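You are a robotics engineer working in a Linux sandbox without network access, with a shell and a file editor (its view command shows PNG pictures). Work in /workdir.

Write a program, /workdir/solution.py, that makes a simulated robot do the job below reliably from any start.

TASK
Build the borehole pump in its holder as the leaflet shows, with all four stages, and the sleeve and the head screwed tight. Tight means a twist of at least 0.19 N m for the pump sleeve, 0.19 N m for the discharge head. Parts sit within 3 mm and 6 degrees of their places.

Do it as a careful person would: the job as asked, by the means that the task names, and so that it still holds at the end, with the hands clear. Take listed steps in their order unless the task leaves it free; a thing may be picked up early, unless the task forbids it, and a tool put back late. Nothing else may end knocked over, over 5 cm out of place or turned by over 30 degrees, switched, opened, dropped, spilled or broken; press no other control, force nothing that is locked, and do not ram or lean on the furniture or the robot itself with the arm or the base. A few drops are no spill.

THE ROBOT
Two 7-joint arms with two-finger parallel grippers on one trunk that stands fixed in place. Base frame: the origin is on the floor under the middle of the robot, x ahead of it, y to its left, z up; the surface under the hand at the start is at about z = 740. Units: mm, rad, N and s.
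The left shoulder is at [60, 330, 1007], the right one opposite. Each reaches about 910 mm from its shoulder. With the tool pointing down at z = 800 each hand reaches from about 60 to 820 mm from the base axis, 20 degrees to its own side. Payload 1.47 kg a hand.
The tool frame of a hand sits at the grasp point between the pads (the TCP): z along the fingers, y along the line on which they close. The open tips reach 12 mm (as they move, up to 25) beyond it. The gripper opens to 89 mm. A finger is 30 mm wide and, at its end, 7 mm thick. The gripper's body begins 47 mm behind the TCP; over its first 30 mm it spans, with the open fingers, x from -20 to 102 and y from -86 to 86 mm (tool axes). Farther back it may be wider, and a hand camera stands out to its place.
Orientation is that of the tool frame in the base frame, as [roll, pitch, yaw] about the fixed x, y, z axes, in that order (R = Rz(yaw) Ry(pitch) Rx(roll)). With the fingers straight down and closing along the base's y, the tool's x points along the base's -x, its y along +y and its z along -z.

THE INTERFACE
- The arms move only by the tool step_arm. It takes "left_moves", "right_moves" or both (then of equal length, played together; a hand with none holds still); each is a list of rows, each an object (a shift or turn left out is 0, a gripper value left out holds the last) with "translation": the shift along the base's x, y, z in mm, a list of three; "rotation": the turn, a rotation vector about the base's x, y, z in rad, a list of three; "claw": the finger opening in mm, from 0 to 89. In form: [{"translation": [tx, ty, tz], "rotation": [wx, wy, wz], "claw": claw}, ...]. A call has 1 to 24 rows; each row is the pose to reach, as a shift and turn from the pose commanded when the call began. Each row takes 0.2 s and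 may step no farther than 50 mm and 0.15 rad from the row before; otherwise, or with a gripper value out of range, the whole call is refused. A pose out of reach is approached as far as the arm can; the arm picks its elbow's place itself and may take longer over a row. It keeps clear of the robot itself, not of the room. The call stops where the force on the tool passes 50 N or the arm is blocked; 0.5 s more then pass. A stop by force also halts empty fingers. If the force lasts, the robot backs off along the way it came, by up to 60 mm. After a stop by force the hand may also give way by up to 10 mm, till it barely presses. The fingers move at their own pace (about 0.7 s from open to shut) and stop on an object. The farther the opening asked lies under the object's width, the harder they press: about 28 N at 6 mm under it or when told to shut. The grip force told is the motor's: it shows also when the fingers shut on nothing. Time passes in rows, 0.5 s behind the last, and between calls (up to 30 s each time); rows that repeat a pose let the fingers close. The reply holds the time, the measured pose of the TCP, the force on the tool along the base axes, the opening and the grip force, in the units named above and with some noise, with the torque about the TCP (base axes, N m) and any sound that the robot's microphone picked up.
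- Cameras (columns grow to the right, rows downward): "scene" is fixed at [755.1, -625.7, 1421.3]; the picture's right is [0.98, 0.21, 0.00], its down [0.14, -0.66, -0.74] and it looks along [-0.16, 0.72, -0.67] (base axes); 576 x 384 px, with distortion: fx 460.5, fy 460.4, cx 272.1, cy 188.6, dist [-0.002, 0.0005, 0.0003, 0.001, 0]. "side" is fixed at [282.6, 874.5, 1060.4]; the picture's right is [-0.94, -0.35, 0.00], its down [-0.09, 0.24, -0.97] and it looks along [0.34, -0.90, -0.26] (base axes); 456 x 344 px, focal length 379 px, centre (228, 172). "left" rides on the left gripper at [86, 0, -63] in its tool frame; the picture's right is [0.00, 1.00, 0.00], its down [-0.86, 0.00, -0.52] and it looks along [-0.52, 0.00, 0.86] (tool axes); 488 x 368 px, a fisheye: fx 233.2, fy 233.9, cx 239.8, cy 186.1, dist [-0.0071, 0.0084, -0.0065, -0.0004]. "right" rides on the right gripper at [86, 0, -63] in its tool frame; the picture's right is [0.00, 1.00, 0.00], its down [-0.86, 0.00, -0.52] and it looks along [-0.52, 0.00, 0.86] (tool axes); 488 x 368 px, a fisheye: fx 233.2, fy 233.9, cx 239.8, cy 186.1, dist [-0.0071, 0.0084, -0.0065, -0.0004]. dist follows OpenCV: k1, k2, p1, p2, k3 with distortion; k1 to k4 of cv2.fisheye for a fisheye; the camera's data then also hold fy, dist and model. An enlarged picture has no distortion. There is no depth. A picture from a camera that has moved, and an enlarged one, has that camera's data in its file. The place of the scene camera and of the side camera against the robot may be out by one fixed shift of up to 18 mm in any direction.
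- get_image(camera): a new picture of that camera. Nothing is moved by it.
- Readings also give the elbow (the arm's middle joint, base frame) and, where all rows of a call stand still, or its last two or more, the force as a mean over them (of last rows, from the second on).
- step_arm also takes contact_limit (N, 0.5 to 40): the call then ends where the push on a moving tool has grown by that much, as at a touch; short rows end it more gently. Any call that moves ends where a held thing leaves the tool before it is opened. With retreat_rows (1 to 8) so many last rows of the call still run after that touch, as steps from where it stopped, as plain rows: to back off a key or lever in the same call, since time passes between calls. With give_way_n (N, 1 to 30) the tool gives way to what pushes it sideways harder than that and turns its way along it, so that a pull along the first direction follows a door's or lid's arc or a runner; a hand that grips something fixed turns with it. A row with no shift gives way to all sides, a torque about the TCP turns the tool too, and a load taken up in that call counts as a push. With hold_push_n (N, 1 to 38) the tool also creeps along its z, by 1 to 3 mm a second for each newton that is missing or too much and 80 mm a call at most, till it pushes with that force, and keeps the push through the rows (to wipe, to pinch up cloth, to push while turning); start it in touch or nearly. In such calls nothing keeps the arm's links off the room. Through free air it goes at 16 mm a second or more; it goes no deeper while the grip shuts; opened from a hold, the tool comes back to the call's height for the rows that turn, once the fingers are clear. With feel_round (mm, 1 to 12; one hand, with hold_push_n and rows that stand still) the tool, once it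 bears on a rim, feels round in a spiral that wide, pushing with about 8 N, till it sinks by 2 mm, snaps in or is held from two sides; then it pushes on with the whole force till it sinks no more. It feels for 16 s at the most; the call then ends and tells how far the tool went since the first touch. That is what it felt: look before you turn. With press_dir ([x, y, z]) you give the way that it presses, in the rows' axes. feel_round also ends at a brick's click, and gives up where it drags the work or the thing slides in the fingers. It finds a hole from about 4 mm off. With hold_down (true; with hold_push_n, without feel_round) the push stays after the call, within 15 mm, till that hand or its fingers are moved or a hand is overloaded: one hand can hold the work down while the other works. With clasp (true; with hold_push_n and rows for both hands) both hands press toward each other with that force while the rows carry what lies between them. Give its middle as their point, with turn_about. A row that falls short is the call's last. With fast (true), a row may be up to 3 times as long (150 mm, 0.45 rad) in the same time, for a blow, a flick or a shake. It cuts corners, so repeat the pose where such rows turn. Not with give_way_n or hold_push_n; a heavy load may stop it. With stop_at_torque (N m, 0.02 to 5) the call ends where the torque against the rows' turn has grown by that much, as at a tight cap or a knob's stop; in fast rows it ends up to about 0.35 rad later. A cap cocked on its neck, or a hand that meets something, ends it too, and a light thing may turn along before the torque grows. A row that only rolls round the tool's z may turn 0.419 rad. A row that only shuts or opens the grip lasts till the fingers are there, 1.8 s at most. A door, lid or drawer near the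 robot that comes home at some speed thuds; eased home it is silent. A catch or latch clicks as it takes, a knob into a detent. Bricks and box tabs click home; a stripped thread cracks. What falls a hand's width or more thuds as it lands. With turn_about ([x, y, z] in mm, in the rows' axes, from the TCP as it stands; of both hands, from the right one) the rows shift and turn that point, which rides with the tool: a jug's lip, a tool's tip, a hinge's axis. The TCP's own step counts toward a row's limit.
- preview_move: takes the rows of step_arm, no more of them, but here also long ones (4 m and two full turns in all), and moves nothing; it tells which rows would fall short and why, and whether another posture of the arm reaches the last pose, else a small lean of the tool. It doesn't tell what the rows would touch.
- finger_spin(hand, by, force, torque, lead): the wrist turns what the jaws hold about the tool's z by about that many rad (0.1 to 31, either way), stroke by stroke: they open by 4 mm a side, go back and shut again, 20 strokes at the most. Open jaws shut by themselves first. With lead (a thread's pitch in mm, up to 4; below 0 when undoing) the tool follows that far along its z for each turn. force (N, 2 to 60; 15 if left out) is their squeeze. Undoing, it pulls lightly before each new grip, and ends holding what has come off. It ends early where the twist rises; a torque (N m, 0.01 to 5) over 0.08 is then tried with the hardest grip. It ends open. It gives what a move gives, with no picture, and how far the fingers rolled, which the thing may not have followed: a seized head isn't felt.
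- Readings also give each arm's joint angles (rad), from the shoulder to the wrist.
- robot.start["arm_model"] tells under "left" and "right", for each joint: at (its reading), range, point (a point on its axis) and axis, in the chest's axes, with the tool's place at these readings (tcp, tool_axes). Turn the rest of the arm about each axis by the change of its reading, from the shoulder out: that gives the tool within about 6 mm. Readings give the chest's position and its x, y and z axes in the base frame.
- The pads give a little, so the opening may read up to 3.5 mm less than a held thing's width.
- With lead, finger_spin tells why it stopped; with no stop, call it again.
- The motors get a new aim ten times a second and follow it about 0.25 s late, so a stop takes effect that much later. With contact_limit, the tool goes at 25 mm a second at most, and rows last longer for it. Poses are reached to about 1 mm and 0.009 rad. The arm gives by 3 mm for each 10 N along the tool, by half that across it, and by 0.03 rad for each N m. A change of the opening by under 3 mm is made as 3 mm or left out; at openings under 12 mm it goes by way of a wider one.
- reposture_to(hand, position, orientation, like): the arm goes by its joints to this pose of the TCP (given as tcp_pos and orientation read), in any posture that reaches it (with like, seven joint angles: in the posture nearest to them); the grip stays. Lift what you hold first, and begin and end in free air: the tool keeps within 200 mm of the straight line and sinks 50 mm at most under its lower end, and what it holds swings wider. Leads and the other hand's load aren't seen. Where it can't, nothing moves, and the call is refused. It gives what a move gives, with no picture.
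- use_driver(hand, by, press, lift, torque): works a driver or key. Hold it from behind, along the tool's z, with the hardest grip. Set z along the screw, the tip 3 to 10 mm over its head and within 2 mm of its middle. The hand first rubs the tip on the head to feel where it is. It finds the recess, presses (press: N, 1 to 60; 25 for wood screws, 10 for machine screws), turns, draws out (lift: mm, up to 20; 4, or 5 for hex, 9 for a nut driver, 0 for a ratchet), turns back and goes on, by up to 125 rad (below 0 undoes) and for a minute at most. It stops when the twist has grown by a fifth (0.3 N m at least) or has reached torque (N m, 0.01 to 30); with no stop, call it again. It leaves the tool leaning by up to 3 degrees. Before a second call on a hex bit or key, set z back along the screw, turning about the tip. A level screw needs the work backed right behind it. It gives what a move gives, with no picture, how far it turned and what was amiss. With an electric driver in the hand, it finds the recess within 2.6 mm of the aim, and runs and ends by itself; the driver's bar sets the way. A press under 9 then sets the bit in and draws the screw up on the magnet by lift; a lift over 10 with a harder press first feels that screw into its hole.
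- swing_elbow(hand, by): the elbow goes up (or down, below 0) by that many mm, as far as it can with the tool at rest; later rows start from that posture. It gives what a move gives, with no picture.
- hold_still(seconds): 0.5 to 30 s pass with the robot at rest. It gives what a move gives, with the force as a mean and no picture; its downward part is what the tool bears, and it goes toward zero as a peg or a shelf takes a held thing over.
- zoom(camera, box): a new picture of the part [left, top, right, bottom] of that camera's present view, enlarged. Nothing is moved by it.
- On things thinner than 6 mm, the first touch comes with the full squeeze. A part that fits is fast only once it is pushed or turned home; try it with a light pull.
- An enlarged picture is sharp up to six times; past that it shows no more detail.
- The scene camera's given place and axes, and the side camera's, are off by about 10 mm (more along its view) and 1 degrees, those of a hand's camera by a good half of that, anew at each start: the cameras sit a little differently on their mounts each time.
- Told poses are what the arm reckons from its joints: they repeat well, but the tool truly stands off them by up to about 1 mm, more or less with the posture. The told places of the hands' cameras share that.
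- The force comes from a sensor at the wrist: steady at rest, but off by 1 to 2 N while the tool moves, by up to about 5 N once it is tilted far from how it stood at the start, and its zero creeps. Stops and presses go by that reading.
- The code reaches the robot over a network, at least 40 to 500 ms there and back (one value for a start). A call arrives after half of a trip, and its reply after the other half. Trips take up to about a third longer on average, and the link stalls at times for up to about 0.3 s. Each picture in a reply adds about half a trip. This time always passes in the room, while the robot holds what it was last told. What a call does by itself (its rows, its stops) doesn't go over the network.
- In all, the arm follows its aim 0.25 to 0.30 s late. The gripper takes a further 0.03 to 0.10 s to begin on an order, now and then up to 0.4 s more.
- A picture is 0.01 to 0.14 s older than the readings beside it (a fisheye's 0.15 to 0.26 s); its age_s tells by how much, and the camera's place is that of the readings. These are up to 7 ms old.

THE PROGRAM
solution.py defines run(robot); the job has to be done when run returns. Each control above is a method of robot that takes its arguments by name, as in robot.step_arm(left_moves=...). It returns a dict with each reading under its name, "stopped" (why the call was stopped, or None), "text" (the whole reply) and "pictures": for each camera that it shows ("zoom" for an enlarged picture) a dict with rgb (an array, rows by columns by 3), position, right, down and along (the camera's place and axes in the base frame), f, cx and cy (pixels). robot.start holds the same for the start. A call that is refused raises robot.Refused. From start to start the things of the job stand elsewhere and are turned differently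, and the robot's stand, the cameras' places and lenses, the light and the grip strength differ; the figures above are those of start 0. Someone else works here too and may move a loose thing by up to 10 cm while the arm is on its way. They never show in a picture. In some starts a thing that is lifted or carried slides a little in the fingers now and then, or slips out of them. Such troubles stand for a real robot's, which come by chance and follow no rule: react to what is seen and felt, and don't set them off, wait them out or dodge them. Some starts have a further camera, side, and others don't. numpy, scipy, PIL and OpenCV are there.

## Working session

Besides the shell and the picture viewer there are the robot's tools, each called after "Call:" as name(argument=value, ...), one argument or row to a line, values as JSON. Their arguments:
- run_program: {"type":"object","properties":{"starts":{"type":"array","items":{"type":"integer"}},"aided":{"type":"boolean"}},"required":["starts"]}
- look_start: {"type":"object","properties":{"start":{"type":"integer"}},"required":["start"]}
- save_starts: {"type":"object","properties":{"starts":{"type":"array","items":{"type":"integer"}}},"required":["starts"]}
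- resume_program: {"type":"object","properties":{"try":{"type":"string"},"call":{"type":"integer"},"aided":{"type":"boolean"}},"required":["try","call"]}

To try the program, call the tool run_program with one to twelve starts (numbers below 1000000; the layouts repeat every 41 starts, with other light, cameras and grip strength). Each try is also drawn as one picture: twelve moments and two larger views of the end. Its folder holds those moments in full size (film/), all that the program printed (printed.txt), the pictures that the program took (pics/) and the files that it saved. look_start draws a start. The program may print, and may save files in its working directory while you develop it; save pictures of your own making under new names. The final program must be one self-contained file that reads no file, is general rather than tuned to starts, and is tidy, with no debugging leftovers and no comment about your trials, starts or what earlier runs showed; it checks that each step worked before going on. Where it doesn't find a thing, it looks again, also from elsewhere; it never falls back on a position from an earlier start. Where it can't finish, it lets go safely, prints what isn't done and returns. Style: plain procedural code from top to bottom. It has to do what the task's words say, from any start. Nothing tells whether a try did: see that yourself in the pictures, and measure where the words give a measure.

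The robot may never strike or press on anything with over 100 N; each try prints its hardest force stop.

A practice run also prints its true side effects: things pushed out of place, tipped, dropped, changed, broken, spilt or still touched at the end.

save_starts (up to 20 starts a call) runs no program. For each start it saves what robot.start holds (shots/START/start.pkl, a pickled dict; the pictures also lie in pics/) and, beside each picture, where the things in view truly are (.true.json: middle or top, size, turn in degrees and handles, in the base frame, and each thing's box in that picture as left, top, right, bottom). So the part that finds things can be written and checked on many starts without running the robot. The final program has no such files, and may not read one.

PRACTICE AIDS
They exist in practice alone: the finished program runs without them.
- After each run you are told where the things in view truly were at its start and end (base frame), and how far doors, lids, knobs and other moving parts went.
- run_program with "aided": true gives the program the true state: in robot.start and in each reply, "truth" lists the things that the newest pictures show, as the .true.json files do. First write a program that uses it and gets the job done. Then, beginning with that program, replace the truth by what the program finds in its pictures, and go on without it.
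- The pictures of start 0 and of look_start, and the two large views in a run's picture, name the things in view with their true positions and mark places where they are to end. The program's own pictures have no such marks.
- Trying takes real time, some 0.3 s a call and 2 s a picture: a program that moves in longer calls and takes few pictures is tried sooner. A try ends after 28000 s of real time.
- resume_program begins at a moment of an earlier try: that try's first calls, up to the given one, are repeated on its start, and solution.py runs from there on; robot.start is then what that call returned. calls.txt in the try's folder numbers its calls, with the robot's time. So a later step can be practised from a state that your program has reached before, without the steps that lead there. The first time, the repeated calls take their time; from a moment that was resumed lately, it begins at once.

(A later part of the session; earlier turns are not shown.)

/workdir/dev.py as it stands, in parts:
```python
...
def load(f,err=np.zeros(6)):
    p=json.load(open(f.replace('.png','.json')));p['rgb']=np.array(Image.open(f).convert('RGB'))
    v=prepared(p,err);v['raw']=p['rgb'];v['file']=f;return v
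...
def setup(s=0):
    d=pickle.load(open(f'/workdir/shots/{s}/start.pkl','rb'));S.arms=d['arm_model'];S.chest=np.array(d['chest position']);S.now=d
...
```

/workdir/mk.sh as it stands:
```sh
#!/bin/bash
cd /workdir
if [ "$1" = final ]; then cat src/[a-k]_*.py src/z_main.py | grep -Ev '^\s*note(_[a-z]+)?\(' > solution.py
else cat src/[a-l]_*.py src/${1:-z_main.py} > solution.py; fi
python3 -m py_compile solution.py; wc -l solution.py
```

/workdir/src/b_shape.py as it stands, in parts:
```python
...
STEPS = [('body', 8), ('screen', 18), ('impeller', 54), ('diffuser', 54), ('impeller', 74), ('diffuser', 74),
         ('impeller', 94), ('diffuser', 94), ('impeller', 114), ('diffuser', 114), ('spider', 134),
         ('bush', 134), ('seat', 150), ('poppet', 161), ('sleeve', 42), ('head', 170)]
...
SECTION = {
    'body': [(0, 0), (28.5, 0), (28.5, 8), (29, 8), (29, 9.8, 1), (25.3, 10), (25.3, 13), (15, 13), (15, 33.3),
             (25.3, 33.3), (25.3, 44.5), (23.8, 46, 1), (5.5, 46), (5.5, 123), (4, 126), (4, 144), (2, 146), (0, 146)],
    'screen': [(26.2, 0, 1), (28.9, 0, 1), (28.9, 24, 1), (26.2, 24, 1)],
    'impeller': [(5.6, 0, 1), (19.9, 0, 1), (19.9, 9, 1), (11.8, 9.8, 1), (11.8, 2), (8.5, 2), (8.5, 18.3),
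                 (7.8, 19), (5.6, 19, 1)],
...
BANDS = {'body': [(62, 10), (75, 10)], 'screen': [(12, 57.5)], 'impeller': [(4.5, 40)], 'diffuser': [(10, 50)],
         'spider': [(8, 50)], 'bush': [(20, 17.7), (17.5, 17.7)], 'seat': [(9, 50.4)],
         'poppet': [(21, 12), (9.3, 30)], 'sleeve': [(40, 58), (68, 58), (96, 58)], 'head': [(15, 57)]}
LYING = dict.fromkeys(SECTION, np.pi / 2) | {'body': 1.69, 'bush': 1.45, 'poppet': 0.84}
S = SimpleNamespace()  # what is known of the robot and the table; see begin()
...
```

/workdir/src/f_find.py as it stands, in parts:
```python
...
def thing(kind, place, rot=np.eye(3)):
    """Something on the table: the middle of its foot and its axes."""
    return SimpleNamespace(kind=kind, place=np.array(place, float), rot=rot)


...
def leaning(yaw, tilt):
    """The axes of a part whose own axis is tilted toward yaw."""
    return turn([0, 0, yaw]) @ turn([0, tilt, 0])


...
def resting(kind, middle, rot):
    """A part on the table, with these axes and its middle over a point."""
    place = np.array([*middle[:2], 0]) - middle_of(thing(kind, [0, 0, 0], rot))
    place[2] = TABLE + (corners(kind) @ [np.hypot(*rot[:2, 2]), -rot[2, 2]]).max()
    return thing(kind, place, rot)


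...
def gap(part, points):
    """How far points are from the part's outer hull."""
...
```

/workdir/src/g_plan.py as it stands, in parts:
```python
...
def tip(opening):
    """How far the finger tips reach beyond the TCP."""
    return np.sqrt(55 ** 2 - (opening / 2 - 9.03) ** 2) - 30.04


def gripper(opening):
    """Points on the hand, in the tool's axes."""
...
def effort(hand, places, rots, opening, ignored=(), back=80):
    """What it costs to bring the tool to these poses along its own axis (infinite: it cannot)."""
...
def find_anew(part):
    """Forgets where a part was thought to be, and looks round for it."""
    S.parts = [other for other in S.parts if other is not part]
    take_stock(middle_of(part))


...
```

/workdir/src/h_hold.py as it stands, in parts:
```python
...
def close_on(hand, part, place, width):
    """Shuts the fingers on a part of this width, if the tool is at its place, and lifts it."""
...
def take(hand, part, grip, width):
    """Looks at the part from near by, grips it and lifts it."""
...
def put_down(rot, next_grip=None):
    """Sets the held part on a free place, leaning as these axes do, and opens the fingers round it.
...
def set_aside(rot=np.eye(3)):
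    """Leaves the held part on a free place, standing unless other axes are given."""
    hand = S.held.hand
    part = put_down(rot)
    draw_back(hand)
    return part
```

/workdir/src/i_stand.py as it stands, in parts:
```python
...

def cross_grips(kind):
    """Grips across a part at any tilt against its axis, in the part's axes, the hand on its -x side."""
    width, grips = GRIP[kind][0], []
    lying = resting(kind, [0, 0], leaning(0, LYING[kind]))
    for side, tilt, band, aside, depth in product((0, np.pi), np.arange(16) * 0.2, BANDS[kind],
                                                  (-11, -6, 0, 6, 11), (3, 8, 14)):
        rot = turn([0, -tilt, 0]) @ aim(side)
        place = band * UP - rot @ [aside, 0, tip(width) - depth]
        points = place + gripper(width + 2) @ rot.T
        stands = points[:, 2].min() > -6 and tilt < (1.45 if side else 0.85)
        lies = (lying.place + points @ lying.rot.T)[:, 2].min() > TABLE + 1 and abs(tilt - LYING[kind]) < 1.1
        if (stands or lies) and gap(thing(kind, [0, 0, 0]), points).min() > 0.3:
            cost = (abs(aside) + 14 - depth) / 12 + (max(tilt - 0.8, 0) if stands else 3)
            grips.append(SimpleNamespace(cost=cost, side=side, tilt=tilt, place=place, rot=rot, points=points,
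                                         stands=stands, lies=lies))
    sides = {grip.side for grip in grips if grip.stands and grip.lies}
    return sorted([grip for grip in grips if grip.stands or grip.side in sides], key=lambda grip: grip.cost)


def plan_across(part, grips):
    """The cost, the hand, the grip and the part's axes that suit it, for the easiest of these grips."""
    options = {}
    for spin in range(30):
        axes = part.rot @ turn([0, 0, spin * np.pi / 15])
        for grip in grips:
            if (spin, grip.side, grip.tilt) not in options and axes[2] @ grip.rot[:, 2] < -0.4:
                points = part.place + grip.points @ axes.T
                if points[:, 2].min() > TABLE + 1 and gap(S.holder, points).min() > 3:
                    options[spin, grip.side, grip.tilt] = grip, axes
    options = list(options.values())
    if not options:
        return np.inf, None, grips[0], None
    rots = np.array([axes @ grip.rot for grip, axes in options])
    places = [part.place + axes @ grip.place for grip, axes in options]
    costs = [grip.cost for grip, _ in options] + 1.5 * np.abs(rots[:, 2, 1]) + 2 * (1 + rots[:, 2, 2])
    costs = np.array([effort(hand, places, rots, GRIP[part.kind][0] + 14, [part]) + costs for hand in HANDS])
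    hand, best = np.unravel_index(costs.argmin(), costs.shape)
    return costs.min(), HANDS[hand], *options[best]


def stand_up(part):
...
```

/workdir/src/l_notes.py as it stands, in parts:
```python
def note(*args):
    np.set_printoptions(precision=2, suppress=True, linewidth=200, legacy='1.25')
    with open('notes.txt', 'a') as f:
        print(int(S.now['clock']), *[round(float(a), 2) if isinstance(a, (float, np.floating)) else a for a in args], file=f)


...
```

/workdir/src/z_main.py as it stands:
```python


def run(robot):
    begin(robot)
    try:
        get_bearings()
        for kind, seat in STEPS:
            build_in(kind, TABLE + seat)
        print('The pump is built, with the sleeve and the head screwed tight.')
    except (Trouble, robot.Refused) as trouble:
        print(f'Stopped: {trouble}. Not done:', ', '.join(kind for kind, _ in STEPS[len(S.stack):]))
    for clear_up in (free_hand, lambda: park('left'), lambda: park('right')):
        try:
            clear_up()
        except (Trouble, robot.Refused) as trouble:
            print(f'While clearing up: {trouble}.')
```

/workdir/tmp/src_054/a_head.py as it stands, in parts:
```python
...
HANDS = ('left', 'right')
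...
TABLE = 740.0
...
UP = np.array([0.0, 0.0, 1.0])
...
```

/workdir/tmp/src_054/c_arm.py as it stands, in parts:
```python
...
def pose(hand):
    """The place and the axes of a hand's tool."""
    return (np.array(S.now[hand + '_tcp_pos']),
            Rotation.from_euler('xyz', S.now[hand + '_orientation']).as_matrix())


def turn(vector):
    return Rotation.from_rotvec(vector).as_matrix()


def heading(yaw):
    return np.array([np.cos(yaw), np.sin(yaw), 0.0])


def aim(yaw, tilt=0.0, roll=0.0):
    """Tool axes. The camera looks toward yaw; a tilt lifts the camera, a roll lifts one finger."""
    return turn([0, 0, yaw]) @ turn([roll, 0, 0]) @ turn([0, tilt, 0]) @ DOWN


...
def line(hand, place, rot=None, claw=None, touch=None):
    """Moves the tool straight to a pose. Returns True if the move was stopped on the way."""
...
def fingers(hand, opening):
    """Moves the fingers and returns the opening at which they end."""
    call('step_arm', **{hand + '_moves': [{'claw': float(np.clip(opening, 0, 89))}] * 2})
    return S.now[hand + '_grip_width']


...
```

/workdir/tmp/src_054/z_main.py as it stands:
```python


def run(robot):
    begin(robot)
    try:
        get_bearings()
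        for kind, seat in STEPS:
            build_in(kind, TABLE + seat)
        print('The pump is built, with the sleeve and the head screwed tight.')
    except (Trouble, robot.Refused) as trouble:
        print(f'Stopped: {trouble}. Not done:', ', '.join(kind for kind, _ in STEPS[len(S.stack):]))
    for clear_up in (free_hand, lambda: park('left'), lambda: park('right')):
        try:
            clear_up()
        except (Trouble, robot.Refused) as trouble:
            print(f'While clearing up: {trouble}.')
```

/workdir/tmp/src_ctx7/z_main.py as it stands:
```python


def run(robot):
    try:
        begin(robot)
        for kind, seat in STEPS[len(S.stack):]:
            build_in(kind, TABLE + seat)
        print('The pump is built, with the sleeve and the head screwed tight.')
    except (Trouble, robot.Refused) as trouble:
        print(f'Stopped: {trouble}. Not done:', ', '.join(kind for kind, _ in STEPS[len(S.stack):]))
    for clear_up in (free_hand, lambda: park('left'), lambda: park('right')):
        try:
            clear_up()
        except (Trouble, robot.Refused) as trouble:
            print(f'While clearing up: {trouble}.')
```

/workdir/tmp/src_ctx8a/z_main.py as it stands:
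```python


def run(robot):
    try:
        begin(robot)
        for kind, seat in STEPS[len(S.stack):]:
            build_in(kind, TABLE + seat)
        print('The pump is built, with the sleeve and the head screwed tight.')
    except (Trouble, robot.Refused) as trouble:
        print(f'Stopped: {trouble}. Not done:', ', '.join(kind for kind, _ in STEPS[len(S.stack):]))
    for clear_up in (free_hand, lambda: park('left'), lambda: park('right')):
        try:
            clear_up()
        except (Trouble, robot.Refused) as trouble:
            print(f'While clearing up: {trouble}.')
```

```bash
cd /workdir && python3 - <<'EOF'
s=open('src/i_stand.py').read()
head=s[:s.index('def cross_grips')]
new='''def cross_grips(kind):
    """Grips across a part at any tilt against its axis, in the part's axes, the hand on its -x side.

    Each tells whether it lets the part be set down standing, and whether lying."""
    lying, grips = resting(kind, [0, 0], leaning(0, LYING[kind])), []
    for side, tilt, (band, width), aside, depth in product((0, np.pi), np.arange(16) * 0.2, BANDS[kind],
                                                           (-11, -6, 0, 6, 11), (3, 8, 14)):
        rot = turn([0, -tilt, 0]) @ aim(side)
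        place = band * UP - rot @ [aside, 0, tip(width) - depth]
        points = place + gripper(width + 2) @ rot.T
        stands = points[:, 2].min() > -6 and tilt < (1.45 if side else 0.85)
        lies = (lying.place + points @ lying.rot.T)[:, 2].min() > TABLE + 1 and abs(tilt - LYING[kind]) < 1.1
        if (stands or lies or side and tilt > 2.7) and gap(thing(kind, [0, 0, 0]), points).min() > 0.3:
            cost = (abs(aside) + 14 - depth) / 12 + (max(tilt - 0.8, 0) if stands else 3 if lies else 8)
            grips.append(SimpleNamespace(cost=cost, style=(side, width), width=width, tilt=tilt, place=place,
                                         rot=rot, points=points, stands=stands, lies=lies))
    styles = {grip.style for grip in grips if grip.stands and grip.lies}
    return sorted([grip for grip in grips if grip.stands or grip.style in styles], key=lambda grip: grip.cost)


def plan_across(part, grips):
    """The cost, the hand, the grip and the part's axes that suit it, for the easiest of these grips."""
    options = {}
    for spin in range(30):
        axes = part.rot @ turn([0, 0, spin * np.pi / 15])
        for grip in grips:
            if (spin, grip.style, grip.tilt) not in options and axes[2] @ grip.rot[:, 2] < -0.4:
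                points = part.place + grip.points @ axes.T
                if points[:, 2].min() > TABLE + 1 and gap(S.holder, points).min() > 3:
                    options[spin, grip.style, grip.tilt] = grip, axes
    options = list(options.values())
    if not options:
        return np.inf, None, grips[0], None
    rots = np.array([axes @ grip.rot for grip, axes in options])
    places = [part.place + axes @ grip.place for grip, axes in options]
    openings = [grip.width + 14 for grip, _ in options]
    costs = [grip.cost for grip, _ in options] + 1.5 * np.abs(rots[:, 2, 1]) + 2 * (1 + rots[:, 2, 2])
    costs = np.array([effort(hand, places, rots, openings, [part]) + costs for hand in HANDS])
    hand, best = np.unravel_index(costs.argmin(), costs.shape)
    return costs.min(), HANDS[hand], *options[best]


def stand_up(part):
    """Stands up a part that lies, leans or is upside down. Returns False if no grip is to be had on it.

    Where the first grip does not allow it, the part is laid down and the loosened fingers pivot round it;
    where it does not allow that either, the part is only tipped onto its side, for the next go."""
    grips = cross_grips(part.kind)
    cost, hand, grip, axes = plan_across(part, grips)
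    note('across', part.kind, cost, hand, grip.style, grip.tilt, grip.stands, grip.lies)
    if not np.isfinite(cost):
        return False
    part.rot = axes
    take(hand, part, (part.place + axes @ grip.place, axes @ grip.rot), grip.width)
    if grip.lies and not grip.stands:
        grip = min([other for other in grips if other.stands and other.lies and other.style == grip.style],
                   key=lambda other: other.cost + abs(other.tilt - LYING[part.kind] / 2))
        part = put_down(leaning(0, LYING[part.kind]), (grip.place, grip.rot))
        place = part.place + part.rot @ grip.place
        line(hand, place, part.rot @ grip.rot, touch=8)
        close_on(hand, part, place, grip.width)
    part = set_aside(leaning(0, 0 if grip.stands else grip.tilt - 1))
    if part.kind != 'sleeve' or not grip.stands:
        find_anew(part)
    return True
'''
open('src/i_stand.py','w').write(head+new)
EOF
./mk.sh && time python3 t41.py v
```

```text
1678 solution.py
impeller {0.0: '4/4', 1.57: '5/5', 3.14: '15/15'} max s 1.4
    []
diffuser {0.0: '5/5', 1.57: '7/7', 3.14: '12/12'} max s 1.7
    []
spider {0.0: '5/5', 1.57: '7/7', 3.14: '12/12'} max s 1.7
    []
bush {0.0: '4/4', 1.45: '5/5', 3.14: '14/15'} max s 1.5
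    [(3.1, -9, -83)]
seat {0.0: '5/5', 1.57: '7/7', 3.14: '12/12'} max s 1.6
    []
poppet {0.0: '2/2', 0.84: '12/12', 2.1: '9/10'} max s 3.2
    [(2.1, 69, -34)]
head {0.0: '5/5', 1.57: '5/5', 3.14: '14/14'} max s 2.1
    []
real	1m32.229s
user	2m54.655s
sys	0m0.242s
```

```bash
cd /workdir && cat > t42.py <<'EOF'
from dev import *
setup(0);S.holder,S.leaflet,part=pickle.load(open('tmp/poppet30.pkl','rb'))
S.barred={h:[] for h in HANDS};S.held=None;S.parts=[part]
S.stack=[thing(k,[*S.holder.place[:2],TABLE+z]) for k,z in STEPS[:13]]
print(part.place,part.rot[:,2])
c,h,g,a=plan_across(part,cross_grips('poppet'));print(c,h,g.style,g.tilt,g.stands,g.lies)
for k in SECTION:
    G=cross_grips(k);print(k,len(G))
    for st in sorted({g.style for g in G}):
        f=lambda c:sorted({round(float(g.tilt),1) for g in G if g.style==st and c(g)})
        print('   ',st,'stands',f(lambda g:g.stands),'both',f(lambda g:g.stands and g.lies),'lies',f(lambda g:g.lies and not g.stands),'tips',f(lambda g:not g.lies and not g.stands))
EOF
python3 t42.py; ls runs | tail -15; ls runs/059_start100030 runs/058* | head -40; cat last.sh
```

```text
[546.38  -9.13 746.18] [0.07 0.74 0.67]
5.466936440785075 left (0, 30) 1.2000000000000002 False True
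body 365
    (0, 10) stands [0.2, 0.4, 0.6, 0.8] both [0.6, 0.8] lies [1.0, 1.2, 1.4, 1.6, 1.8, 2.0, 2.2] tips []
    (3.141592653589793, 10) stands [0.2, 0.4, 0.6, 0.8, 1.0, 1.2, 1.4] both [1.0, 1.2, 1.4] lies [1.6, 1.8, 2.0, 2.2, 2.4, 2.6] tips []
screen 405
    (0, 57.5) stands [0.0, 0.2, 0.4, 0.6] both [0.6] lies [0.6, 0.8, 1.0, 1.2, 1.4, 1.6, 1.8, 2.0, 2.2, 2.4] tips []
    (3.141592653589793, 57.5) stands [0.0, 0.2, 0.4, 0.6, 0.8, 1.0, 1.2] both [0.8, 1.0, 1.2] lies [0.8, 1.0, 1.2, 1.4, 1.6, 1.8, 2.0, 2.2, 2.4, 2.6] tips [2.8, 3.0]
impeller 193
    (0, 40) stands [0.0, 0.2, 0.4, 0.6] both [] lies [] tips []
    (3.141592653589793, 40) stands [0.0, 0.2, 0.4, 0.6, 0.8, 1.0, 1.2] both [1.0, 1.2] lies [0.8, 1.0, 1.2, 1.4, 1.6, 1.8, 2.0, 2.2, 2.4, 2.6] tips [2.8, 3.0]
diffuser 382
    (0, 50) stands [0.0, 0.2, 0.4, 0.6] both [0.6] lies [0.6, 0.8, 1.0, 1.2, 1.4, 1.6, 1.8, 2.0, 2.2, 2.4] tips []
    (3.141592653589793, 50) stands [0.0, 0.2, 0.4, 0.6, 0.8, 1.0, 1.2] both [1.0, 1.2] lies [0.8, 1.0, 1.2, 1.4, 1.6, 1.8, 2.0, 2.2, 2.4, 2.6] tips [2.8, 3.0]
spider 371
    (0, 50) stands [0.0, 0.2, 0.4, 0.6] both [0.6] lies [0.6, 0.8, 1.0, 1.2, 1.4, 1.6, 1.8, 2.0, 2.2, 2.4] tips []
    (3.141592653589793, 50) stands [0.0, 0.2, 0.4, 0.6, 0.8, 1.0, 1.2] both [1.0, 1.2] lies [0.8, 1.0, 1.2, 1.4, 1.6, 1.8, 2.0, 2.2, 2.4, 2.6] tips [2.8, 3.0]
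bush 462
    (0, 17.7) stands [0.0, 0.2, 0.4, 0.6, 0.8] both [0.4, 0.6] lies [0.8, 1.0, 1.2, 1.4, 1.6, 1.8, 2.0] tips []
    (3.141592653589793, 17.7) stands [0.0, 0.2, 0.4, 0.6, 0.8, 1.0, 1.2, 1.4] both [0.8, 1.0, 1.2, 1.4] lies [1.2, 1.4, 1.6, 1.8, 2.0, 2.2, 2.4] tips [2.8, 3.0]
seat 377
    (0, 50.4) stands [0.0, 0.2, 0.4, 0.6] both [0.6] lies [0.6, 0.8, 1.0, 1.2, 1.4, 1.6, 1.8, 2.0, 2.2, 2.4] tips []
    (3.141592653589793, 50.4) stands [0.0, 0.2, 0.4, 0.6, 0.8, 1.0, 1.2] both [1.0, 1.2] lies [0.8, 1.0, 1.2, 1.4, 1.6, 1.8, 2.0, 2.2, 2.4, 2.6] tips [2.8, 3.0]
poppet 300
    (0, 12) stands [0.0, 0.2, 0.4, 0.6, 0.8] both [0.0, 0.2, 0.4, 0.6, 0.8] lies [1.0, 1.2, 1.4, 1.6] tips []
    (0, 30) stands [0.0, 0.2, 0.4, 0.6] both [0.0, 0.2, 0.4, 0.6] lies [0.4, 0.6, 0.8, 1.0, 1.2, 1.4] tips []
    (3.141592653589793, 12) stands [0.0, 0.2, 0.4, 0.6, 0.8, 1.0, 1.2, 1.4] both [0.2, 0.4, 0.6, 0.8, 1.0, 1.2, 1.4] lies [1.4, 1.6, 1.8] tips [2.8, 3.0]
    (3.141592653589793, 30) stands [0.0, 0.2, 0.4, 0.6, 0.8, 1.0, 1.2] both [0.2, 0.4, 0.6, 0.8, 1.0, 1.2] lies [0.4, 0.6, 0.8, 1.0, 1.2, 1.4, 1.6, 1.8] tips [2.8, 3.0]
sleeve 784
    (0, 58) stands [0.0, 0.2, 0.4, 0.6, 0.8] both [0.6, 0.8] lies [1.0, 1.2, 1.4, 1.6, 1.8, 2.0, 2.2, 2.4] tips []
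    (3.141592653589793, 58) stands [0.0, 0.2, 0.4, 0.6, 0.8, 1.0, 1.2, 1.4] both [0.8, 1.0, 1.2, 1.4] lies [1.4, 1.6, 1.8, 2.0, 2.2, 2.4, 2.6] tips [2.8, 3.0]
head 415
    (0, 57) stands [0.0, 0.2, 0.4, 0.6] both [0.6] lies [0.6, 0.8, 1.0, 1.2, 1.4, 1.6, 1.8, 2.0, 2.2, 2.4] tips []
    (3.141592653589793, 57) stands [0.0, 0.2, 0.4, 0.6, 0.8, 1.0, 1.2] both [0.8, 1.0, 1.2] lies [0.8, 1.0, 1.2, 1.4, 1.6, 1.8, 2.0, 2.2, 2.4, 2.6] tips [2.8, 3.0]
058_start100016
058_start100018
058_start100019
058_start245
058_start250
059_start100021
059_start100022
059_start100023
059_start100024
059_start100025
059_start100026
059_start100027
059_start100028
059_start100029
059_start100030
runs/058_start100016:
bore_140.pkl
bore_185.pkl
bore_229.pkl
bore_274.pkl
calls.txt
film
film.png
notes.txt
pics
printed.txt
solution.py
state_100.pkl
state_124.pkl
state_147.pkl
state_169.pkl
state_192.pkl
state_213.pkl
state_236.pkl
state_258.pkl
state_282.pkl
state_302.pkl
state_323.pkl
state_343.pkl
state_363.pkl
state_383.pkl
state_441.pkl
state_67.pkl
trace.txt

runs/058_start100018:
bore_138.pkl
bore_184.pkl
bore_229.pkl
bore_273.pkl
calls.txt
film
film.png
notes.txt
pics
ls -d /workdir/runs/* | sort -V | tail -${1:-1}
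```

```bash
cd /workdir && cat src/y_off.py; cat src/y_exp.py | head -50; cat runs/059_start100023/printed.txt runs/059_start100030/printed.txt
```

```text
true_axis, true_plan, OFF = sight_axis, plan_upright, {}


def sight_axis(hand, view):
    off = OFF.pop(S.held.kind, 0) * heading(S.now['clock'] * 7.3)[:2]
    note('INJECT', off)
    return true_axis(hand, view) + off


def plan_upright(parts, seat=None):
    return true_plan(parts, None if parts[0].kind == 'screen' and 'screen' in OFF else seat)


def run(robot):
    try:
        begin(robot)
        for kind, seat in STEPS[len(S.stack):2]:
            build_in(kind, TABLE + seat)
        print('done')
    except (Trouble, robot.Refused) as trouble:
        print(f'Stopped: {trouble}.')
    park('left')
    park('right')


def show(tag, hand, kind):
    call('zoom', camera='scene', box=[150, 0, 450, 300])
    for t in true_things(kind):
        note(tag, t['kind'], t['centre'], t.get('tilt'), t.get('yaw'), pose(hand)[0], S.now[hand + '_grip_width'], S.now[hand + '_wrist_force'], S.now[hand + '_moment'])


def run(robot):
    begin(robot)
    hand = min(HANDS, key=lambda hand: np.linalg.norm(pose(hand)[0] - S.holder.place))
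    kind = 'head' if robot.start['clock'] > 300 else 'body'
    show('start', hand, kind)
    reply = call('step_arm', **{hand + '_moves': [{}] * 2}, hold_push_n=8, feel_round=4, press_dir=[0, 0, -1])
    note(reply['stopped'], [l for l in reply['text'].splitlines() if not l.startswith(('left_', 'right_', 'chest'))])
    show('felt', hand, kind)
    fingers(hand, S.now[hand + '_grip_width'] + 11)
    show('open', hand, kind)
The pump is built, with the sleeve and the head screwed tight.
Trying again: the screen slipped out of the fingers.
Trying again: the spider slipped out of the fingers.
Trying again: the poppet slipped out of the fingers.
Trying again: there is no way to grip the poppet.
Trying again: there is no way to grip the poppet.
Trying again: there is no way to grip the poppet.
Trying again: there is no way to grip the poppet.
Stopped: the poppet could not be built in. Not done: poppet, sleeve, head
```

```bash
cd /workdir && cat > src/y_spill.py <<'EOF'


true_axis, SPILL = sight_axis, {'bush': 2, 'poppet': 2}


def sight_axis(hand, view):
    kind = S.held.kind
    if SPILL.get(kind, 0):
        SPILL[kind] -= 1
        note('INJECT drop', kind)
        line(hand, pose(hand)[0] + 15 * heading(S.now['clock'] * 7.3))
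        width, held, S.held = S.held.width, S.held, None
        fingers(hand, width + 6)
        S.held = held
        fingers(hand, width - 8)
    return true_axis(hand, view)
EOF
cat src/z_main.py >> src/y_spill.py; ./mk.sh y_spill.py
```

```text
1694 solution.py
```

Call:
run_program(
  starts=[100023,100030,100027,100028],
  aided=true,
)

```text
start 100023: the program ran to its end; ended at 1129 s after 665 calls; force stops 0; side effects: none; picture: runs/060_start100023/film.png
truly, at the start (base frame, mm): inlet body middle [650.0, 60.0, 813.0], turned -143.0 degrees; inlet screen middle [712.0, 219.0, 752.0], turned -33.0 degrees; stage impeller middle [425.0, 100.0, 749.0], turned 23.0 degrees; stage diffuser middle [516.0, 88.0, 750.0], turned 45.0 degrees; stage impeller middle [592.0, 361.0, 749.0], turned -63.0 degrees; stage diffuser middle [569.0, -339.0, 750.0], turned 88.0 degrees; stage impeller middle [670.0, 141.0, 749.0], turned -6.0 degrees; stage diffuser middle [615.0, -141.0, 750.0], turned -92.0 degrees; stage impeller middle [472.0, -15.0, 749.0], turned -166.0 degrees; stage diffuser middle [722.0, -260.0, 750.0], turned 41.0 degrees; bearing spider middle [514.0, 177.0, 748.0], turned 170.0 degrees; flanged shaft bush middle [523.0, 380.0, 752.0], turned -144.0 degrees; valve seat middle [395.0, -274.0, 749.0], turned 125.0 degrees; valve poppet middle [538.0, -110.0, 754.0], turned -26.0 degrees; pump sleeve middle [712.0, -118.0, 769.0], turned 151.0 degrees; discharge head middle [624.0, -232.0, 762.0], turned 0.0 degrees
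truly, at the end (base frame, mm): inlet body middle [570.0, -20.0, 821.0], turned -92.0 degrees; inlet screen middle [570.0, -21.0, 770.0], turned -56.0 degrees; stage impeller middle [570.0, -20.0, 863.0], turned 90.0 degrees; stage diffuser middle [570.0, -20.0, 804.0], turned 115.0 degrees; stage impeller middle [570.0, -20.0, 823.0], turned -31.0 degrees; stage diffuser middle [570.0, -20.0, 844.0], turned -151.0 degrees; stage impeller middle [570.0, -20.0, 843.0], turned 88.0 degrees; stage diffuser middle [570.0, -20.0, 824.0], turned -16.0 degrees; stage impeller middle [570.0, -20.0, 803.0], turned -91.0 degrees; stage diffuser middle [570.0, -21.0, 864.0], turned 161.0 degrees; bearing spider middle [570.0, -21.0, 882.0], turned -102.0 degrees; flanged shaft bush middle [570.0, -20.0, 886.0], turned 96.0 degrees; valve seat middle [570.0, -20.0, 899.0], turned 50.0 degrees; valve poppet middle [571.0, -21.0, 915.0], turned -33.0 degrees; pump sleeve middle [570.0, -20.0, 850.0], turned 40.0 degrees; discharge head middle [570.0, -20.0, 932.0], turned 118.0 degrees
Trying again: the bush slipped out of the fingers.
Trying again: the bush slipped out of the fingers.
Trying again: the poppet slipped out of the fingers.
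Trying again: the poppet slipped out of the fingers.
The pump is built, with the sleeve and the head screwed tight.

start 100030: the program ran to its end; ended at 1816 s after 1070 calls; force stops 0; side effects: none; picture: runs/060_start100030/film.png
truly, at the start (base frame, mm): inlet body middle [379.0, 103.0, 813.0], turned -173.0 degrees; inlet screen middle [726.0, 191.0, 752.0], turned -98.0 degrees; stage impeller middle [461.0, 117.0, 749.0], turned 87.0 degrees; stage diffuser middle [446.0, 193.0, 750.0], turned 82.0 degrees; stage impeller middle [489.0, 38.0, 749.0], turned 10.0 degrees; stage diffuser middle [541.0, -45.0, 750.0], turned -100.0 degrees; stage impeller middle [585.0, 189.0, 749.0], turned 8.0 degrees; stage diffuser middle [721.0, 93.0, 750.0], turned -9.0 degrees; stage impeller middle [395.0, 264.0, 749.0], turned 91.0 degrees; stage diffuser middle [455.0, -95.0, 750.0], turned 40.0 degrees; bearing spider middle [510.0, 427.0, 748.0], turned 119.0 degrees; flanged shaft bush middle [544.0, 245.0, 752.0], turned 77.0 degrees; valve seat middle [612.0, -215.0, 749.0], turned 12.0 degrees; valve poppet middle [539.0, -163.0, 754.0], turned 119.0 degrees; pump sleeve middle [711.0, -135.0, 769.0], turned 177.0 degrees; discharge head middle [606.0, -314.0, 762.0], turned -8.0 degrees
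truly, at the end (base frame, mm): inlet body middle [417.0, 31.0, 769.0], turned -98.0 degrees; inlet screen middle [467.0, 24.0, 769.0], turned -99.0 degrees; stage impeller middle [390.0, 35.0, 768.0], turned 82.0 degrees; stage diffuser middle [391.0, 35.0, 768.0], turned -99.0 degrees; stage impeller middle [428.0, 29.0, 768.0], turned -98.0 degrees; stage diffuser middle [431.0, 29.0, 768.0], turned -99.0 degrees; stage impeller middle [408.0, 32.0, 768.0], turned -98.0 degrees; stage diffuser middle [372.0, 38.0, 768.0], turned -99.0 degrees; stage impeller middle [371.0, 38.0, 768.0], turned -98.0 degrees; stage diffuser middle [411.0, 32.0, 768.0], turned 81.0 degrees; bearing spider middle [354.0, 40.0, 768.0], turned 81.0 degrees; flanged shaft bush middle [327.0, 45.0, 764.0], turned -111.0 degrees; valve seat middle [337.0, 43.0, 768.0], turned 81.0 degrees; valve poppet middle [299.0, 49.0, 765.0], turned -92.0 degrees; pump sleeve middle [388.0, 36.0, 769.0], turned -99.0 degrees; discharge head middle [303.0, 48.0, 769.0], turned 82.0 degrees
Trying again: the diffuser slipped out of the fingers.
Trying again: the bush slipped out of the fingers.
Trying again: the bush slipped out of the fingers.
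Trying again: the poppet slipped out of the fingers.
Trying again: the poppet slipped out of the fingers.
Trying again: the head slipped out of the fingers.
Trying again: the head is not found.
Trying again: the head is not found.
Trying again: the head is not found.
Trying again: the head is not found.
Stopped: the head could not be built in. Not done: head

start 100027: the program ran to its end; ended at 1084 s after 733 calls; force stops 0; side effects: none; picture: runs/060_start100027/film.png
truly, at the start (base frame, mm): inlet body middle [702.0, 48.0, 813.0], turned 113.0 degrees; inlet screen middle [627.0, 366.0, 752.0], turned -122.0 degrees; stage impeller middle [572.0, 464.0, 749.0], turned 73.0 degrees; stage diffuser middle [529.0, -74.0, 750.0], turned -75.0 degrees; stage impeller middle [493.0, 245.0, 749.0], turned -131.0 degrees; stage diffuser middle [529.0, -173.0, 750.0], turned -157.0 degrees; stage impeller middle [560.0, 283.0, 749.0], turned 88.0 degrees; stage diffuser middle [494.0, 75.0, 750.0], turned 102.0 degrees; stage impeller middle [483.0, 342.0, 749.0], turned 166.0 degrees; stage diffuser middle [339.0, -14.0, 750.0], turned 145.0 degrees; bearing spider middle [681.0, 256.0, 748.0], turned -122.0 degrees; flanged shaft bush middle [394.0, 154.0, 752.0], turned -109.0 degrees; valve seat middle [332.0, -255.0, 749.0], turned 119.0 degrees; valve poppet middle [628.0, 85.0, 754.0], turned 83.0 degrees; pump sleeve middle [785.0, -93.0, 769.0], turned -65.0 degrees; discharge head middle [573.0, -263.0, 762.0], turned -79.0 degrees
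truly, at the end (base frame, mm): inlet body middle [570.0, 79.0, 821.0], turned 89.0 degrees; inlet screen middle [570.0, 79.0, 770.0], turned -154.0 degrees; stage impeller middle [570.0, 79.0, 803.0], turned 89.0 degrees; stage diffuser middle [571.0, 79.0, 824.0], turned 31.0 degrees; stage impeller middle [570.0, 79.0, 843.0], turned -31.0 degrees; stage diffuser middle [571.0, 78.0, 844.0], turned -36.0 degrees; stage impeller middle [570.0, 79.0, 823.0], turned 153.0 degrees; stage diffuser middle [571.0, 79.0, 804.0], turned -30.0 degrees; stage impeller middle [570.0, 79.0, 863.0], turned -150.0 degrees; stage diffuser middle [571.0, 79.0, 864.0], turned -97.0 degrees; bearing spider middle [570.0, 79.0, 882.0], turned -47.0 degrees; flanged shaft bush middle [570.0, 79.0, 886.0], turned -41.0 degrees; valve seat middle [571.0, 80.0, 899.0], turned 45.0 degrees; valve poppet middle [213.0, 4.0, 751.0], turned 169.0 degrees; pump sleeve middle [785.0, -93.0, 769.0], turned -65.0 degrees; discharge head middle [573.0, -263.0, 762.0], turned -79.0 degrees
Trying again: the bush was not gripped.
Trying again: the bush slipped out of the fingers.
Trying again: the bush slipped out of the fingers.
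Trying again: the poppet slipped out of the fingers.
Trying again: the poppet slipped out of the fingers.
Trying again: the poppet is not found.
Trying again: the poppet is not found.
Stopped: the poppet could not be built in. Not done: poppet, sleeve, head

start 100028: the program ran to its end; ended at 811 s after 489 calls; force stops 0; side effects: none; picture: runs/060_start100028/film.png
truly, at the start (base frame, mm): inlet body middle [485.0, -57.0, 813.0], turned 126.0 degrees; inlet screen middle [593.0, 242.0, 752.0], turned -65.0 degrees; stage impeller middle [487.0, 227.0, 749.0], turned -66.0 degrees; stage diffuser middle [368.0, 32.0, 750.0], turned -23.0 degrees; stage impeller middle [656.0, 94.0, 749.0], turned 141.0 degrees; stage diffuser middle [656.0, -140.0, 750.0], turned -9.0 degrees; stage impeller middle [401.0, 132.0, 749.0], turned -150.0 degrees; stage diffuser middle [603.0, -444.0, 750.0], turned -156.0 degrees; stage impeller middle [469.0, 44.0, 749.0], turned 80.0 degrees; stage diffuser middle [531.0, -268.0, 750.0], turned 23.0 degrees; bearing spider middle [499.0, 317.0, 748.0], turned 41.0 degrees; flanged shaft bush middle [493.0, 149.0, 752.0], turned 32.0 degrees; valve seat middle [354.0, -85.0, 749.0], turned 139.0 degrees; valve poppet middle [673.0, -63.0, 754.0], turned 158.0 degrees; pump sleeve middle [693.0, -276.0, 769.0], turned 19.0 degrees; discharge head middle [520.0, -184.0, 762.0], turned -99.0 degrees
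truly, at the end (base frame, mm): inlet body middle [570.0, -21.0, 821.0], turned 90.0 degrees; inlet screen middle [570.0, -21.0, 770.0], turned -49.0 degrees; stage impeller middle [570.0, -21.0, 823.0], turned 27.0 degrees; stage diffuser middle [571.0, -22.0, 844.0], turned 79.0 degrees; stage impeller middle [570.0, -21.0, 843.0], turned -150.0 degrees; stage diffuser middle [570.0, -22.0, 804.0], turned 100.0 degrees; stage impeller middle [570.0, -21.0, 863.0], turned -90.0 degrees; stage diffuser middle [571.0, -21.0, 864.0], turned -21.0 degrees; stage impeller middle [570.0, -21.0, 803.0], turned 149.0 degrees; stage diffuser middle [571.0, -21.0, 824.0], turned 140.0 degrees; bearing spider middle [571.0, -21.0, 882.0], turned 102.0 degrees; flanged shaft bush middle [447.0, 54.0, 752.0], turned -108.0 degrees; valve seat middle [354.0, -85.0, 749.0], turned 139.0 degrees; valve poppet middle [673.0, -63.0, 754.0], turned 158.0 degrees; pump sleeve middle [693.0, -276.0, 769.0], turned 19.0 degrees; discharge head middle [520.0, -184.0, 762.0], turned -99.0 degrees
Trying again: the bush slipped out of the fingers.
Trying again: the bush slipped out of the fingers.
Trying again: the bush slipped out of the fingers.
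Stopped: the bush could not be built in. Not done: bush, seat, poppet, sleeve, head
```

```bash
cd /workdir && awk '/INJECT/{f=1} f' runs/060_start100030/notes.txt | grep -v YAWS | grep -v '^[0-9]* stray' | cut -c1-170 | head -120
```

```text
565 INJECT drop bush
569 TROUBLE the bush slipped out of the fingers
577 missing 0 ['bush']
591 pose bush 0.85 [496.22 120.51 751.11] 0.1
591 plan (-0.8600509895791405, 'right')
602 locate bush 0.87 0.88 [ 1.03 -0.13  0.  ]
609 grip bush 17.8 [ 0.35 -0.28  0.19] 14.78
616 held bush [-0.78  0.93 -0.2   0.  ] [-1.3   0.95 -0.02  0.01] [0.65 0.65]
616 TRUTH bush [-0.56  0.49  0.  ] tilt 0 0.01 yaw 17.31
616 INJECT drop bush
620 TROUBLE the bush slipped out of the fingers
628 missing 0 ['bush']
644 pose bush 0.91 [327.7   78.68 752.3 ] 179.64
644 across bush 8.94 left (3.141592653589793, 17.7) 3.0 False False
653 locate bush 0.81 0.85 [-0.28 -0.16  0.  ]
659 grip bush 18.1 [ 0.48 -0.42  0.06] 8.02
661 put bush 1.32 [450.   260.   757.75]
685 missing 0 ['bush']
701 pose bush 0.75 [449.85 259.83 747.78] 83.25
701 across bush 1.47 left (3.141592653589793, 17.7) 1.2 True True
711 locate bush 0.82 0.82 [-0.12  0.7   0.01]
717 grip bush 16.6 [-0.38 -0.46  0.44] 14.85
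718 put bush 1.46 [450. 390. 740.]
745 missing 0 ['bush']
760 pose bush 0.81 [450.58 389.6  751.48] 0.57
760 plan (0.006223051749824959, 'left')
771 locate bush 0.85 0.88 [0.15 0.28 0.  ]
777 grip bush 17.8 [ 0.38  0.53 -0.36] 0.43
785 held bush [0.61 1.27 0.   0.  ] [-0.67  1.3   1.07  0.01] [0.72 0.74]
785 TRUTH bush [-0.54  0.69 -0.1 ] tilt 0 0.13 yaw 21.18
785 axis tip [ 0.6  -0.82] 0.92
789 lower bush False 0.7 [-0.01 -0.39  0.7 ] [-1.0, 0.3, 0.2]
794 seated bush -3.0 0.74 0.72 0.36
794 plan (0.0, 'right')
803 locate seat 0.89 0.9 [-0.63 -1.58  0.  ]
810 grip seat 49.2 [ 1.03 -0.02  0.27] 0.19
819 held seat [-0.21 -0.56 -0.    0.  ] [ 0.12 -0.53 -0.27 -0.  ] [0.86 0.86]
819 TRUTH seat [-1.06  0.32  0.4 ] tilt 0 0.06 yaw -14.01
819 axis tip [1.65 0.51] 0.98
822 lower seat False 0.7 [-0.58 -0.35  0.7 ] [0.1, -0.4, -1.1]
827 seated seat 0.0 0.92 0.92 0.38
827 plan (0.0, 'left')
837 locate poppet 0.89 0.9 [-0.93 -0.08  0.  ]
843 grip poppet 11.5 [ 0.03 -0.32 -0.48] 0.39
852 held poppet [-0.24  0.06  0.    0.  ] [-0.83  0.05  1.02 -0.01] [0.83 0.88]
852 TRUTH poppet [-0.1   0.12 -0.4 ] tilt 0 0.13 yaw 0.79
852 INJECT drop poppet
856 TROUBLE the poppet slipped out of the fingers
864 missing 0 ['poppet']
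879 pose poppet 0.87 [513.56 126.63 751.35] 3.21
879 plan (-0.30646864030195364, 'right')
894 locate poppet 0.85 0.87 [ 1.23 -0.44  0.  ]
900 grip poppet 11.5 [0.38 0.11 1.5 ] 15.13
908 held poppet [0.58 1.15 0.16 0.  ] [ 2.26  0.41  1.1  -0.07] [0.65 0.89]
908 TRUTH poppet [-2.49  1.46  3.59] tilt 2 0.46 yaw 22.87
908 INJECT drop poppet
913 TROUBLE the poppet slipped out of the fingers
920 missing 0 ['poppet']
955 missing 40 ['poppet']
973 pose poppet 0.89 [354.13 224.54 751.07] 0.27
973 plan (0.17416765493810277, 'left')
983 locate poppet 0.92 0.93 [0.17 0.19 0.  ]
990 grip poppet 11.8 [ 0.6   0.18 -0.28] 0.17
998 held poppet [ 0.69  0.11 -0.    0.  ] [-2.96  0.28  2.51  0.08] [0.85 0.89]
998 TRUTH poppet [-0.45  0.   -0.2 ] tilt 1 0.21 yaw -8.91
998 axis seat [ 0.96 -0.51] 0.93 [ 0.67 -0.53]
1003 lower poppet False 0.6 [-0.33 -0.74  0.6 ] [-1.0, 0.1, 0.1]
1009 seated poppet 1.0 0.91 0.91 0.5
1018 locate sleeve 0.39 0.56 [ 0.02 -2.31 -0.04]
1018 label 0.0
1028 locate sleeve 0.62 0.6 [0.44 1.3  0.  ]
1028 label -0.08
1028 across sleeve 0.63 right (3.141592653589793, 58) 1.4 True True
1035 locate sleeve 0.56 0.59 [-1.23  0.72 -0.  ]
1041 grip sleeve 57.7 [0.54 0.06 0.4 ] 10.08
1043 put sleeve 1.03 [390. -60. 740.]
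1056 plan (0.0, 'left')
1068 locate sleeve 0.73 0.73 [ 1.51 -0.69  0.  ]
1074 grip sleeve 58.1 [0.36 0.1  0.79] 0.09
1083 held sleeve [ 0.13 -0.2  -0.    0.  ] [-0.72 -0.2  -0.41  0.01] [0.83 0.83]
1083 TRUTH sleeve [-0.91 -0.07 -0.5 ] tilt 0 0.11 yaw 0.01
1083 axis poppet [ 0.38 -0.97] 0.95 [ 0.67 -0.53]
1093 lower sleeve False -0.3 [ 0.36  0.22 -0.3 ] [-0.5, -0.1, -5.4]
1098 seated sleeve -1.0 0.79 0.79 0.46
1154 spin sleeve 14.0 None [-0.47  0.68 -2.61]
1180 spin sleeve 4.22 the twist at the wrist rose to the torque asked for [-0.47  0.08 -3.41]
1184 seated sleeve 1.0 0.77 0.77 0.47
1184 plan (0.0, 'right')
1194 locate head 0.72 0.72 [-0.85 -1.15  0.  ]
1201 grip head 57.4 [ 0.15 -0.55  0.3 ] 0.23
1210 held head [-0.25  0.22 -0.    0.  ] [ 0.43  0.23 -0.79  0.01] [0.83 0.81]
1210 TRUTH head [-0.82  0.16 -0.3 ] tilt 0 0.06 yaw 9.16
1210 axis poppet [0.79 0.14] 0.92 [1.65 0.51]
1214 lower head False 2.2 [-0.02  0.01  2.2 ] [-1.2, -1.0, -2.3]
1217 TROUBLE the head slipped out of the fingers
1224 missing 0 ['head']
1239 pose head 0.17 [312.09  45.1  756.28] 147.28
1282 missing 40 ['head']
1296 pose head 0.31 [307.28  47.16 769.96] 88.12
1337 missing -40 ['head']
1351 pose head 0.29 [306.53  46.75 768.86] 87.41
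1394 missing 40 ['head']
1408 pose head 0.3 [306.98  47.22 769.59] 87.69
1451 missing -40 ['head']
1465 pose head 0.3 [306.19  47.36 770.21] 85.42
1465 TROUBLE the head is not found
1510 missing 40 ['head']
1524 pose head 0.3 [306.94  47.07 769.73] 87.73
1565 missing -40 ['head']
1579 pose head 0.29 [306.35  47.41 769.85] 85.89
1579 TROUBLE the head is not found
1620 missing 40 ['head']
1634 pose head 0.19 [308.43  45.93 762.54] 164.1
1676 missing -40 ['head']
1690 pose head 0.28 [306.21  47.46 769.89] 85.72
1690 TROUBLE the head is not found
1731 missing 40 ['head']
1746 pose head 0.28 [307.16  47.24 769.54] 88.15
1788 missing -40 ['head']
1804 pose head 0.29 [306.26  47.35 770.35] 85.53
```

View /workdir/runs/060_start100030/film.png

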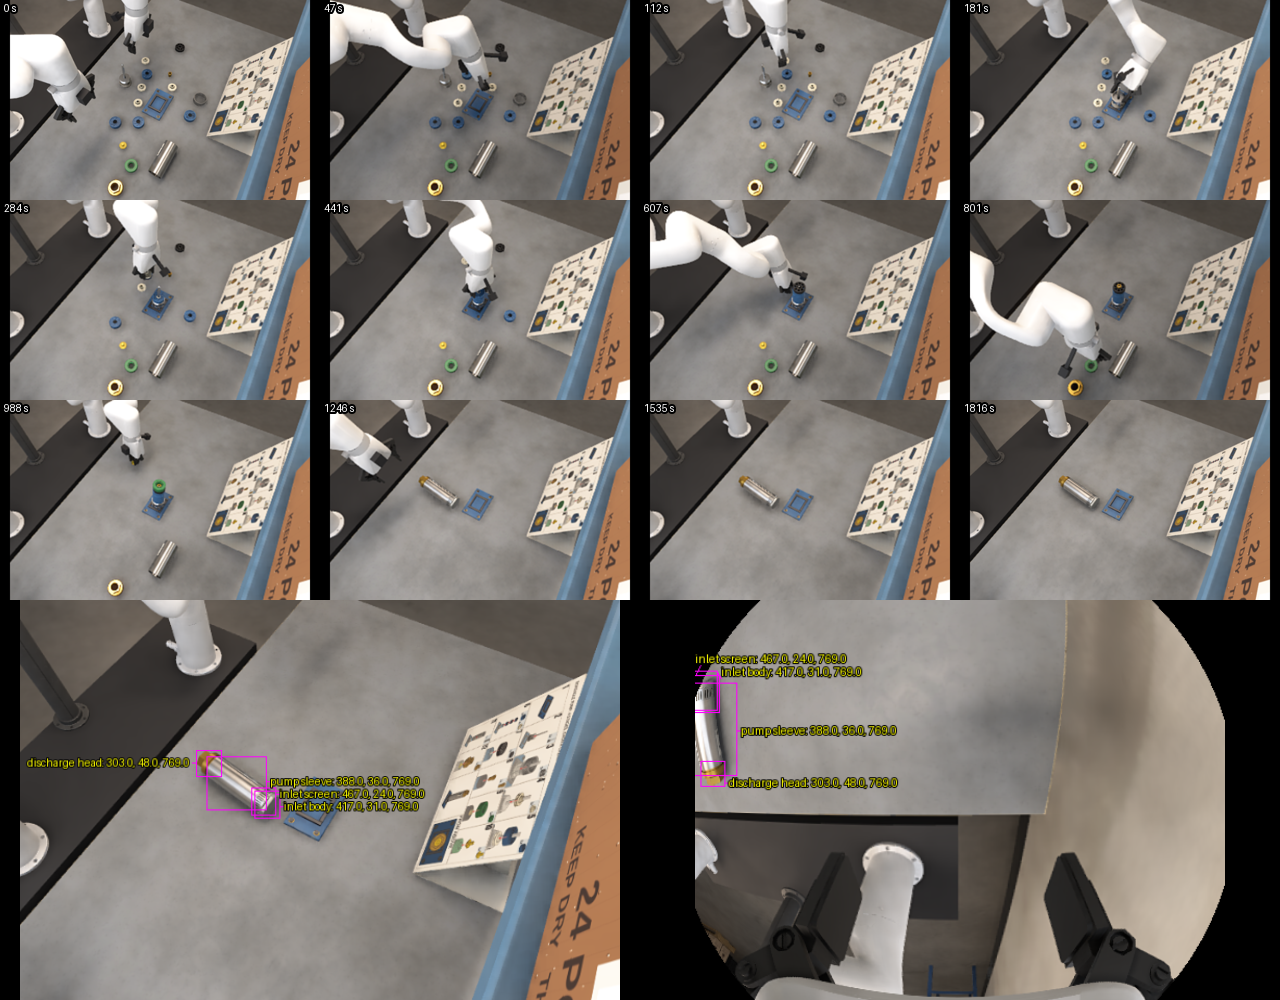

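```bash
cd /workdir && awk '$2>1200 && $2<1226' runs/060_start100030/trace.txt | cut -c1-420; grep -n "" runs/060_start100030/calls.txt | awk '$2>1208 && $2<1222' | cut -c1-250
```

```text
684 1201.0 step r [607.3, -315.7, 772.7] [-3.141, -0.004, -1.572] 57.4 [-0.2, 0.1, -0.4] [0.047, 0.529, -0.021, 1.92, 0.012, 0.693, 1.592] ["right joints allow a turn about the tool's z of: [2.094, -5.236]"]
685 1202.4 step r [607.5, -315.4, 833.0] [-3.141, -0.004, -1.572] 57.4 [0.3, 0.3, -4.4] [0.054, 0.417, -0.03, 1.894, 0.012, 0.831, 1.592] ["right joints allow a turn about the tool's z of: [1.571, -5.236]"]
686 1204.4 step r [607.0, -314.9, 1011.6] [-3.141, -0.004, -1.572] 57.4 [0.6, -0.2, -4.4] [0.065, 0.241, -0.04, 1.613, 0.007, 1.29, 1.595] ["right joints allow a turn about the tool's z of: [1.396, -4.712]"]
687 1207.4 repo r [521.3, 30.6, 1011.9] [-3.142, -0.005, 0.78] 57.4 [0.1, -0.2, -4.0] [0.649, 0.379, 0.017, 1.417, -0.005, 1.34, -0.113] []
688 1208.7 step r [520.9, 30.3, 971.2] [3.142, -0.005, 0.787] 57.4 [0.0, -0.2, -4.4] [0.646, 0.386, 0.023, 1.524, -0.007, 1.227, -0.119] ["right joints allow a turn about the tool's z of: [3.316, -3.142]"]
689 1210.0 hold r [521.0, 30.3, 971.4] [3.142, -0.003, 0.787] 57.4 [0.1, -0.3, -4.4] [0.646, 0.386, 0.023, 1.524, -0.007, 1.229, -0.119] []
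691 1212.1 step r [571.5, 80.8, 971.2] [3.142, -0.003, 0.787] 57.4 [0.3, -0.4, -4.6] [0.66, 0.698, 0.028, 1.037, -0.017, 1.403, -0.103] ["right joints allow a turn about the tool's z of: [3.316, -3.142]"]
692 1214.0 step r [571.8, 80.6, 948.9] [-3.14, -0.005, 0.78] 57.4 [-1.2, -1.0, -2.3] [0.658, 0.695, 0.028, 1.11, -0.016, 1.333, -0.096] ["right joints allow a turn about the tool's z of: [3.316, -3.142]"]
693 1215.7 step r [572.2, 80.1, 965.9] [-3.141, -0.004, 0.789] 55.9 [0.0, -0.3, -14.6] [0.658, 0.696, 0.03, 1.054, -0.019, 1.386, -0.105] ["right joints allow a turn about the tool's z of: [3.316, -3.142]"]
694 1217.3 step r [521.0, 31.3, 978.1] [3.14, -0.007, 0.78] 50.0 [0.3, 0.0, -0.6] [0.639, 0.384, 0.033, 1.51, -0.014, 1.241, -0.106] ["right joints allow a turn about the tool's z of: [3.316, -3.142]", 'heard: thud', 'stopped in row 3 (right hand): the held thing left the tool; the commanded pose is now the measured one']
695 1220.7 step r [521.0, 31.6, 1001.9] [-3.142, -0.005, 0.782] 50.0 [0.5, -0.2, -0.4] [0.637, 0.38, 0.037, 1.443, -0.014, 1.312, -0.106] ["right joints allow a turn about the tool's z of: [3.316, -3.142]"]
696 1222.4 repo r [471.0, -8.7, 1025.0] [3.14, -0.302, 0.663] 50.0 [0.1, -0.3, -0.6] [0.632, -0.073, 0.033, 2.053, 0.0, 0.86, 0.002] []
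697 1223.5 step r [470.8, -8.9, 1023.7] [3.14, -0.3, 0.663] 88.8 [0.1, -0.7, -0.6] [0.632, -0.073, 0.033, 2.054, 0.0, 0.859, 0.0] ["right joints allow a turn about the tool's z of: [2.967, -2.967]"]
698 1224.8 hold r [470.9, -8.8, 1023.9] [3.14, -0.3, 0.663] 88.8 [0.2, -0.8, -0.6] [0.632, -0.073, 0.033, 2.054, 0.0, 0.859, 0.0] []
688:688 1208.7 s step_arm
689:689 1210.0 s hold_still
690:690 1210.2 s zoom
691:691 1212.1 s step_arm
692:692 1214.0 s step_arm
693:693 1215.7 s step_arm
694:694 1217.3 s step_arm
695:695 1220.7 s step_arm
```

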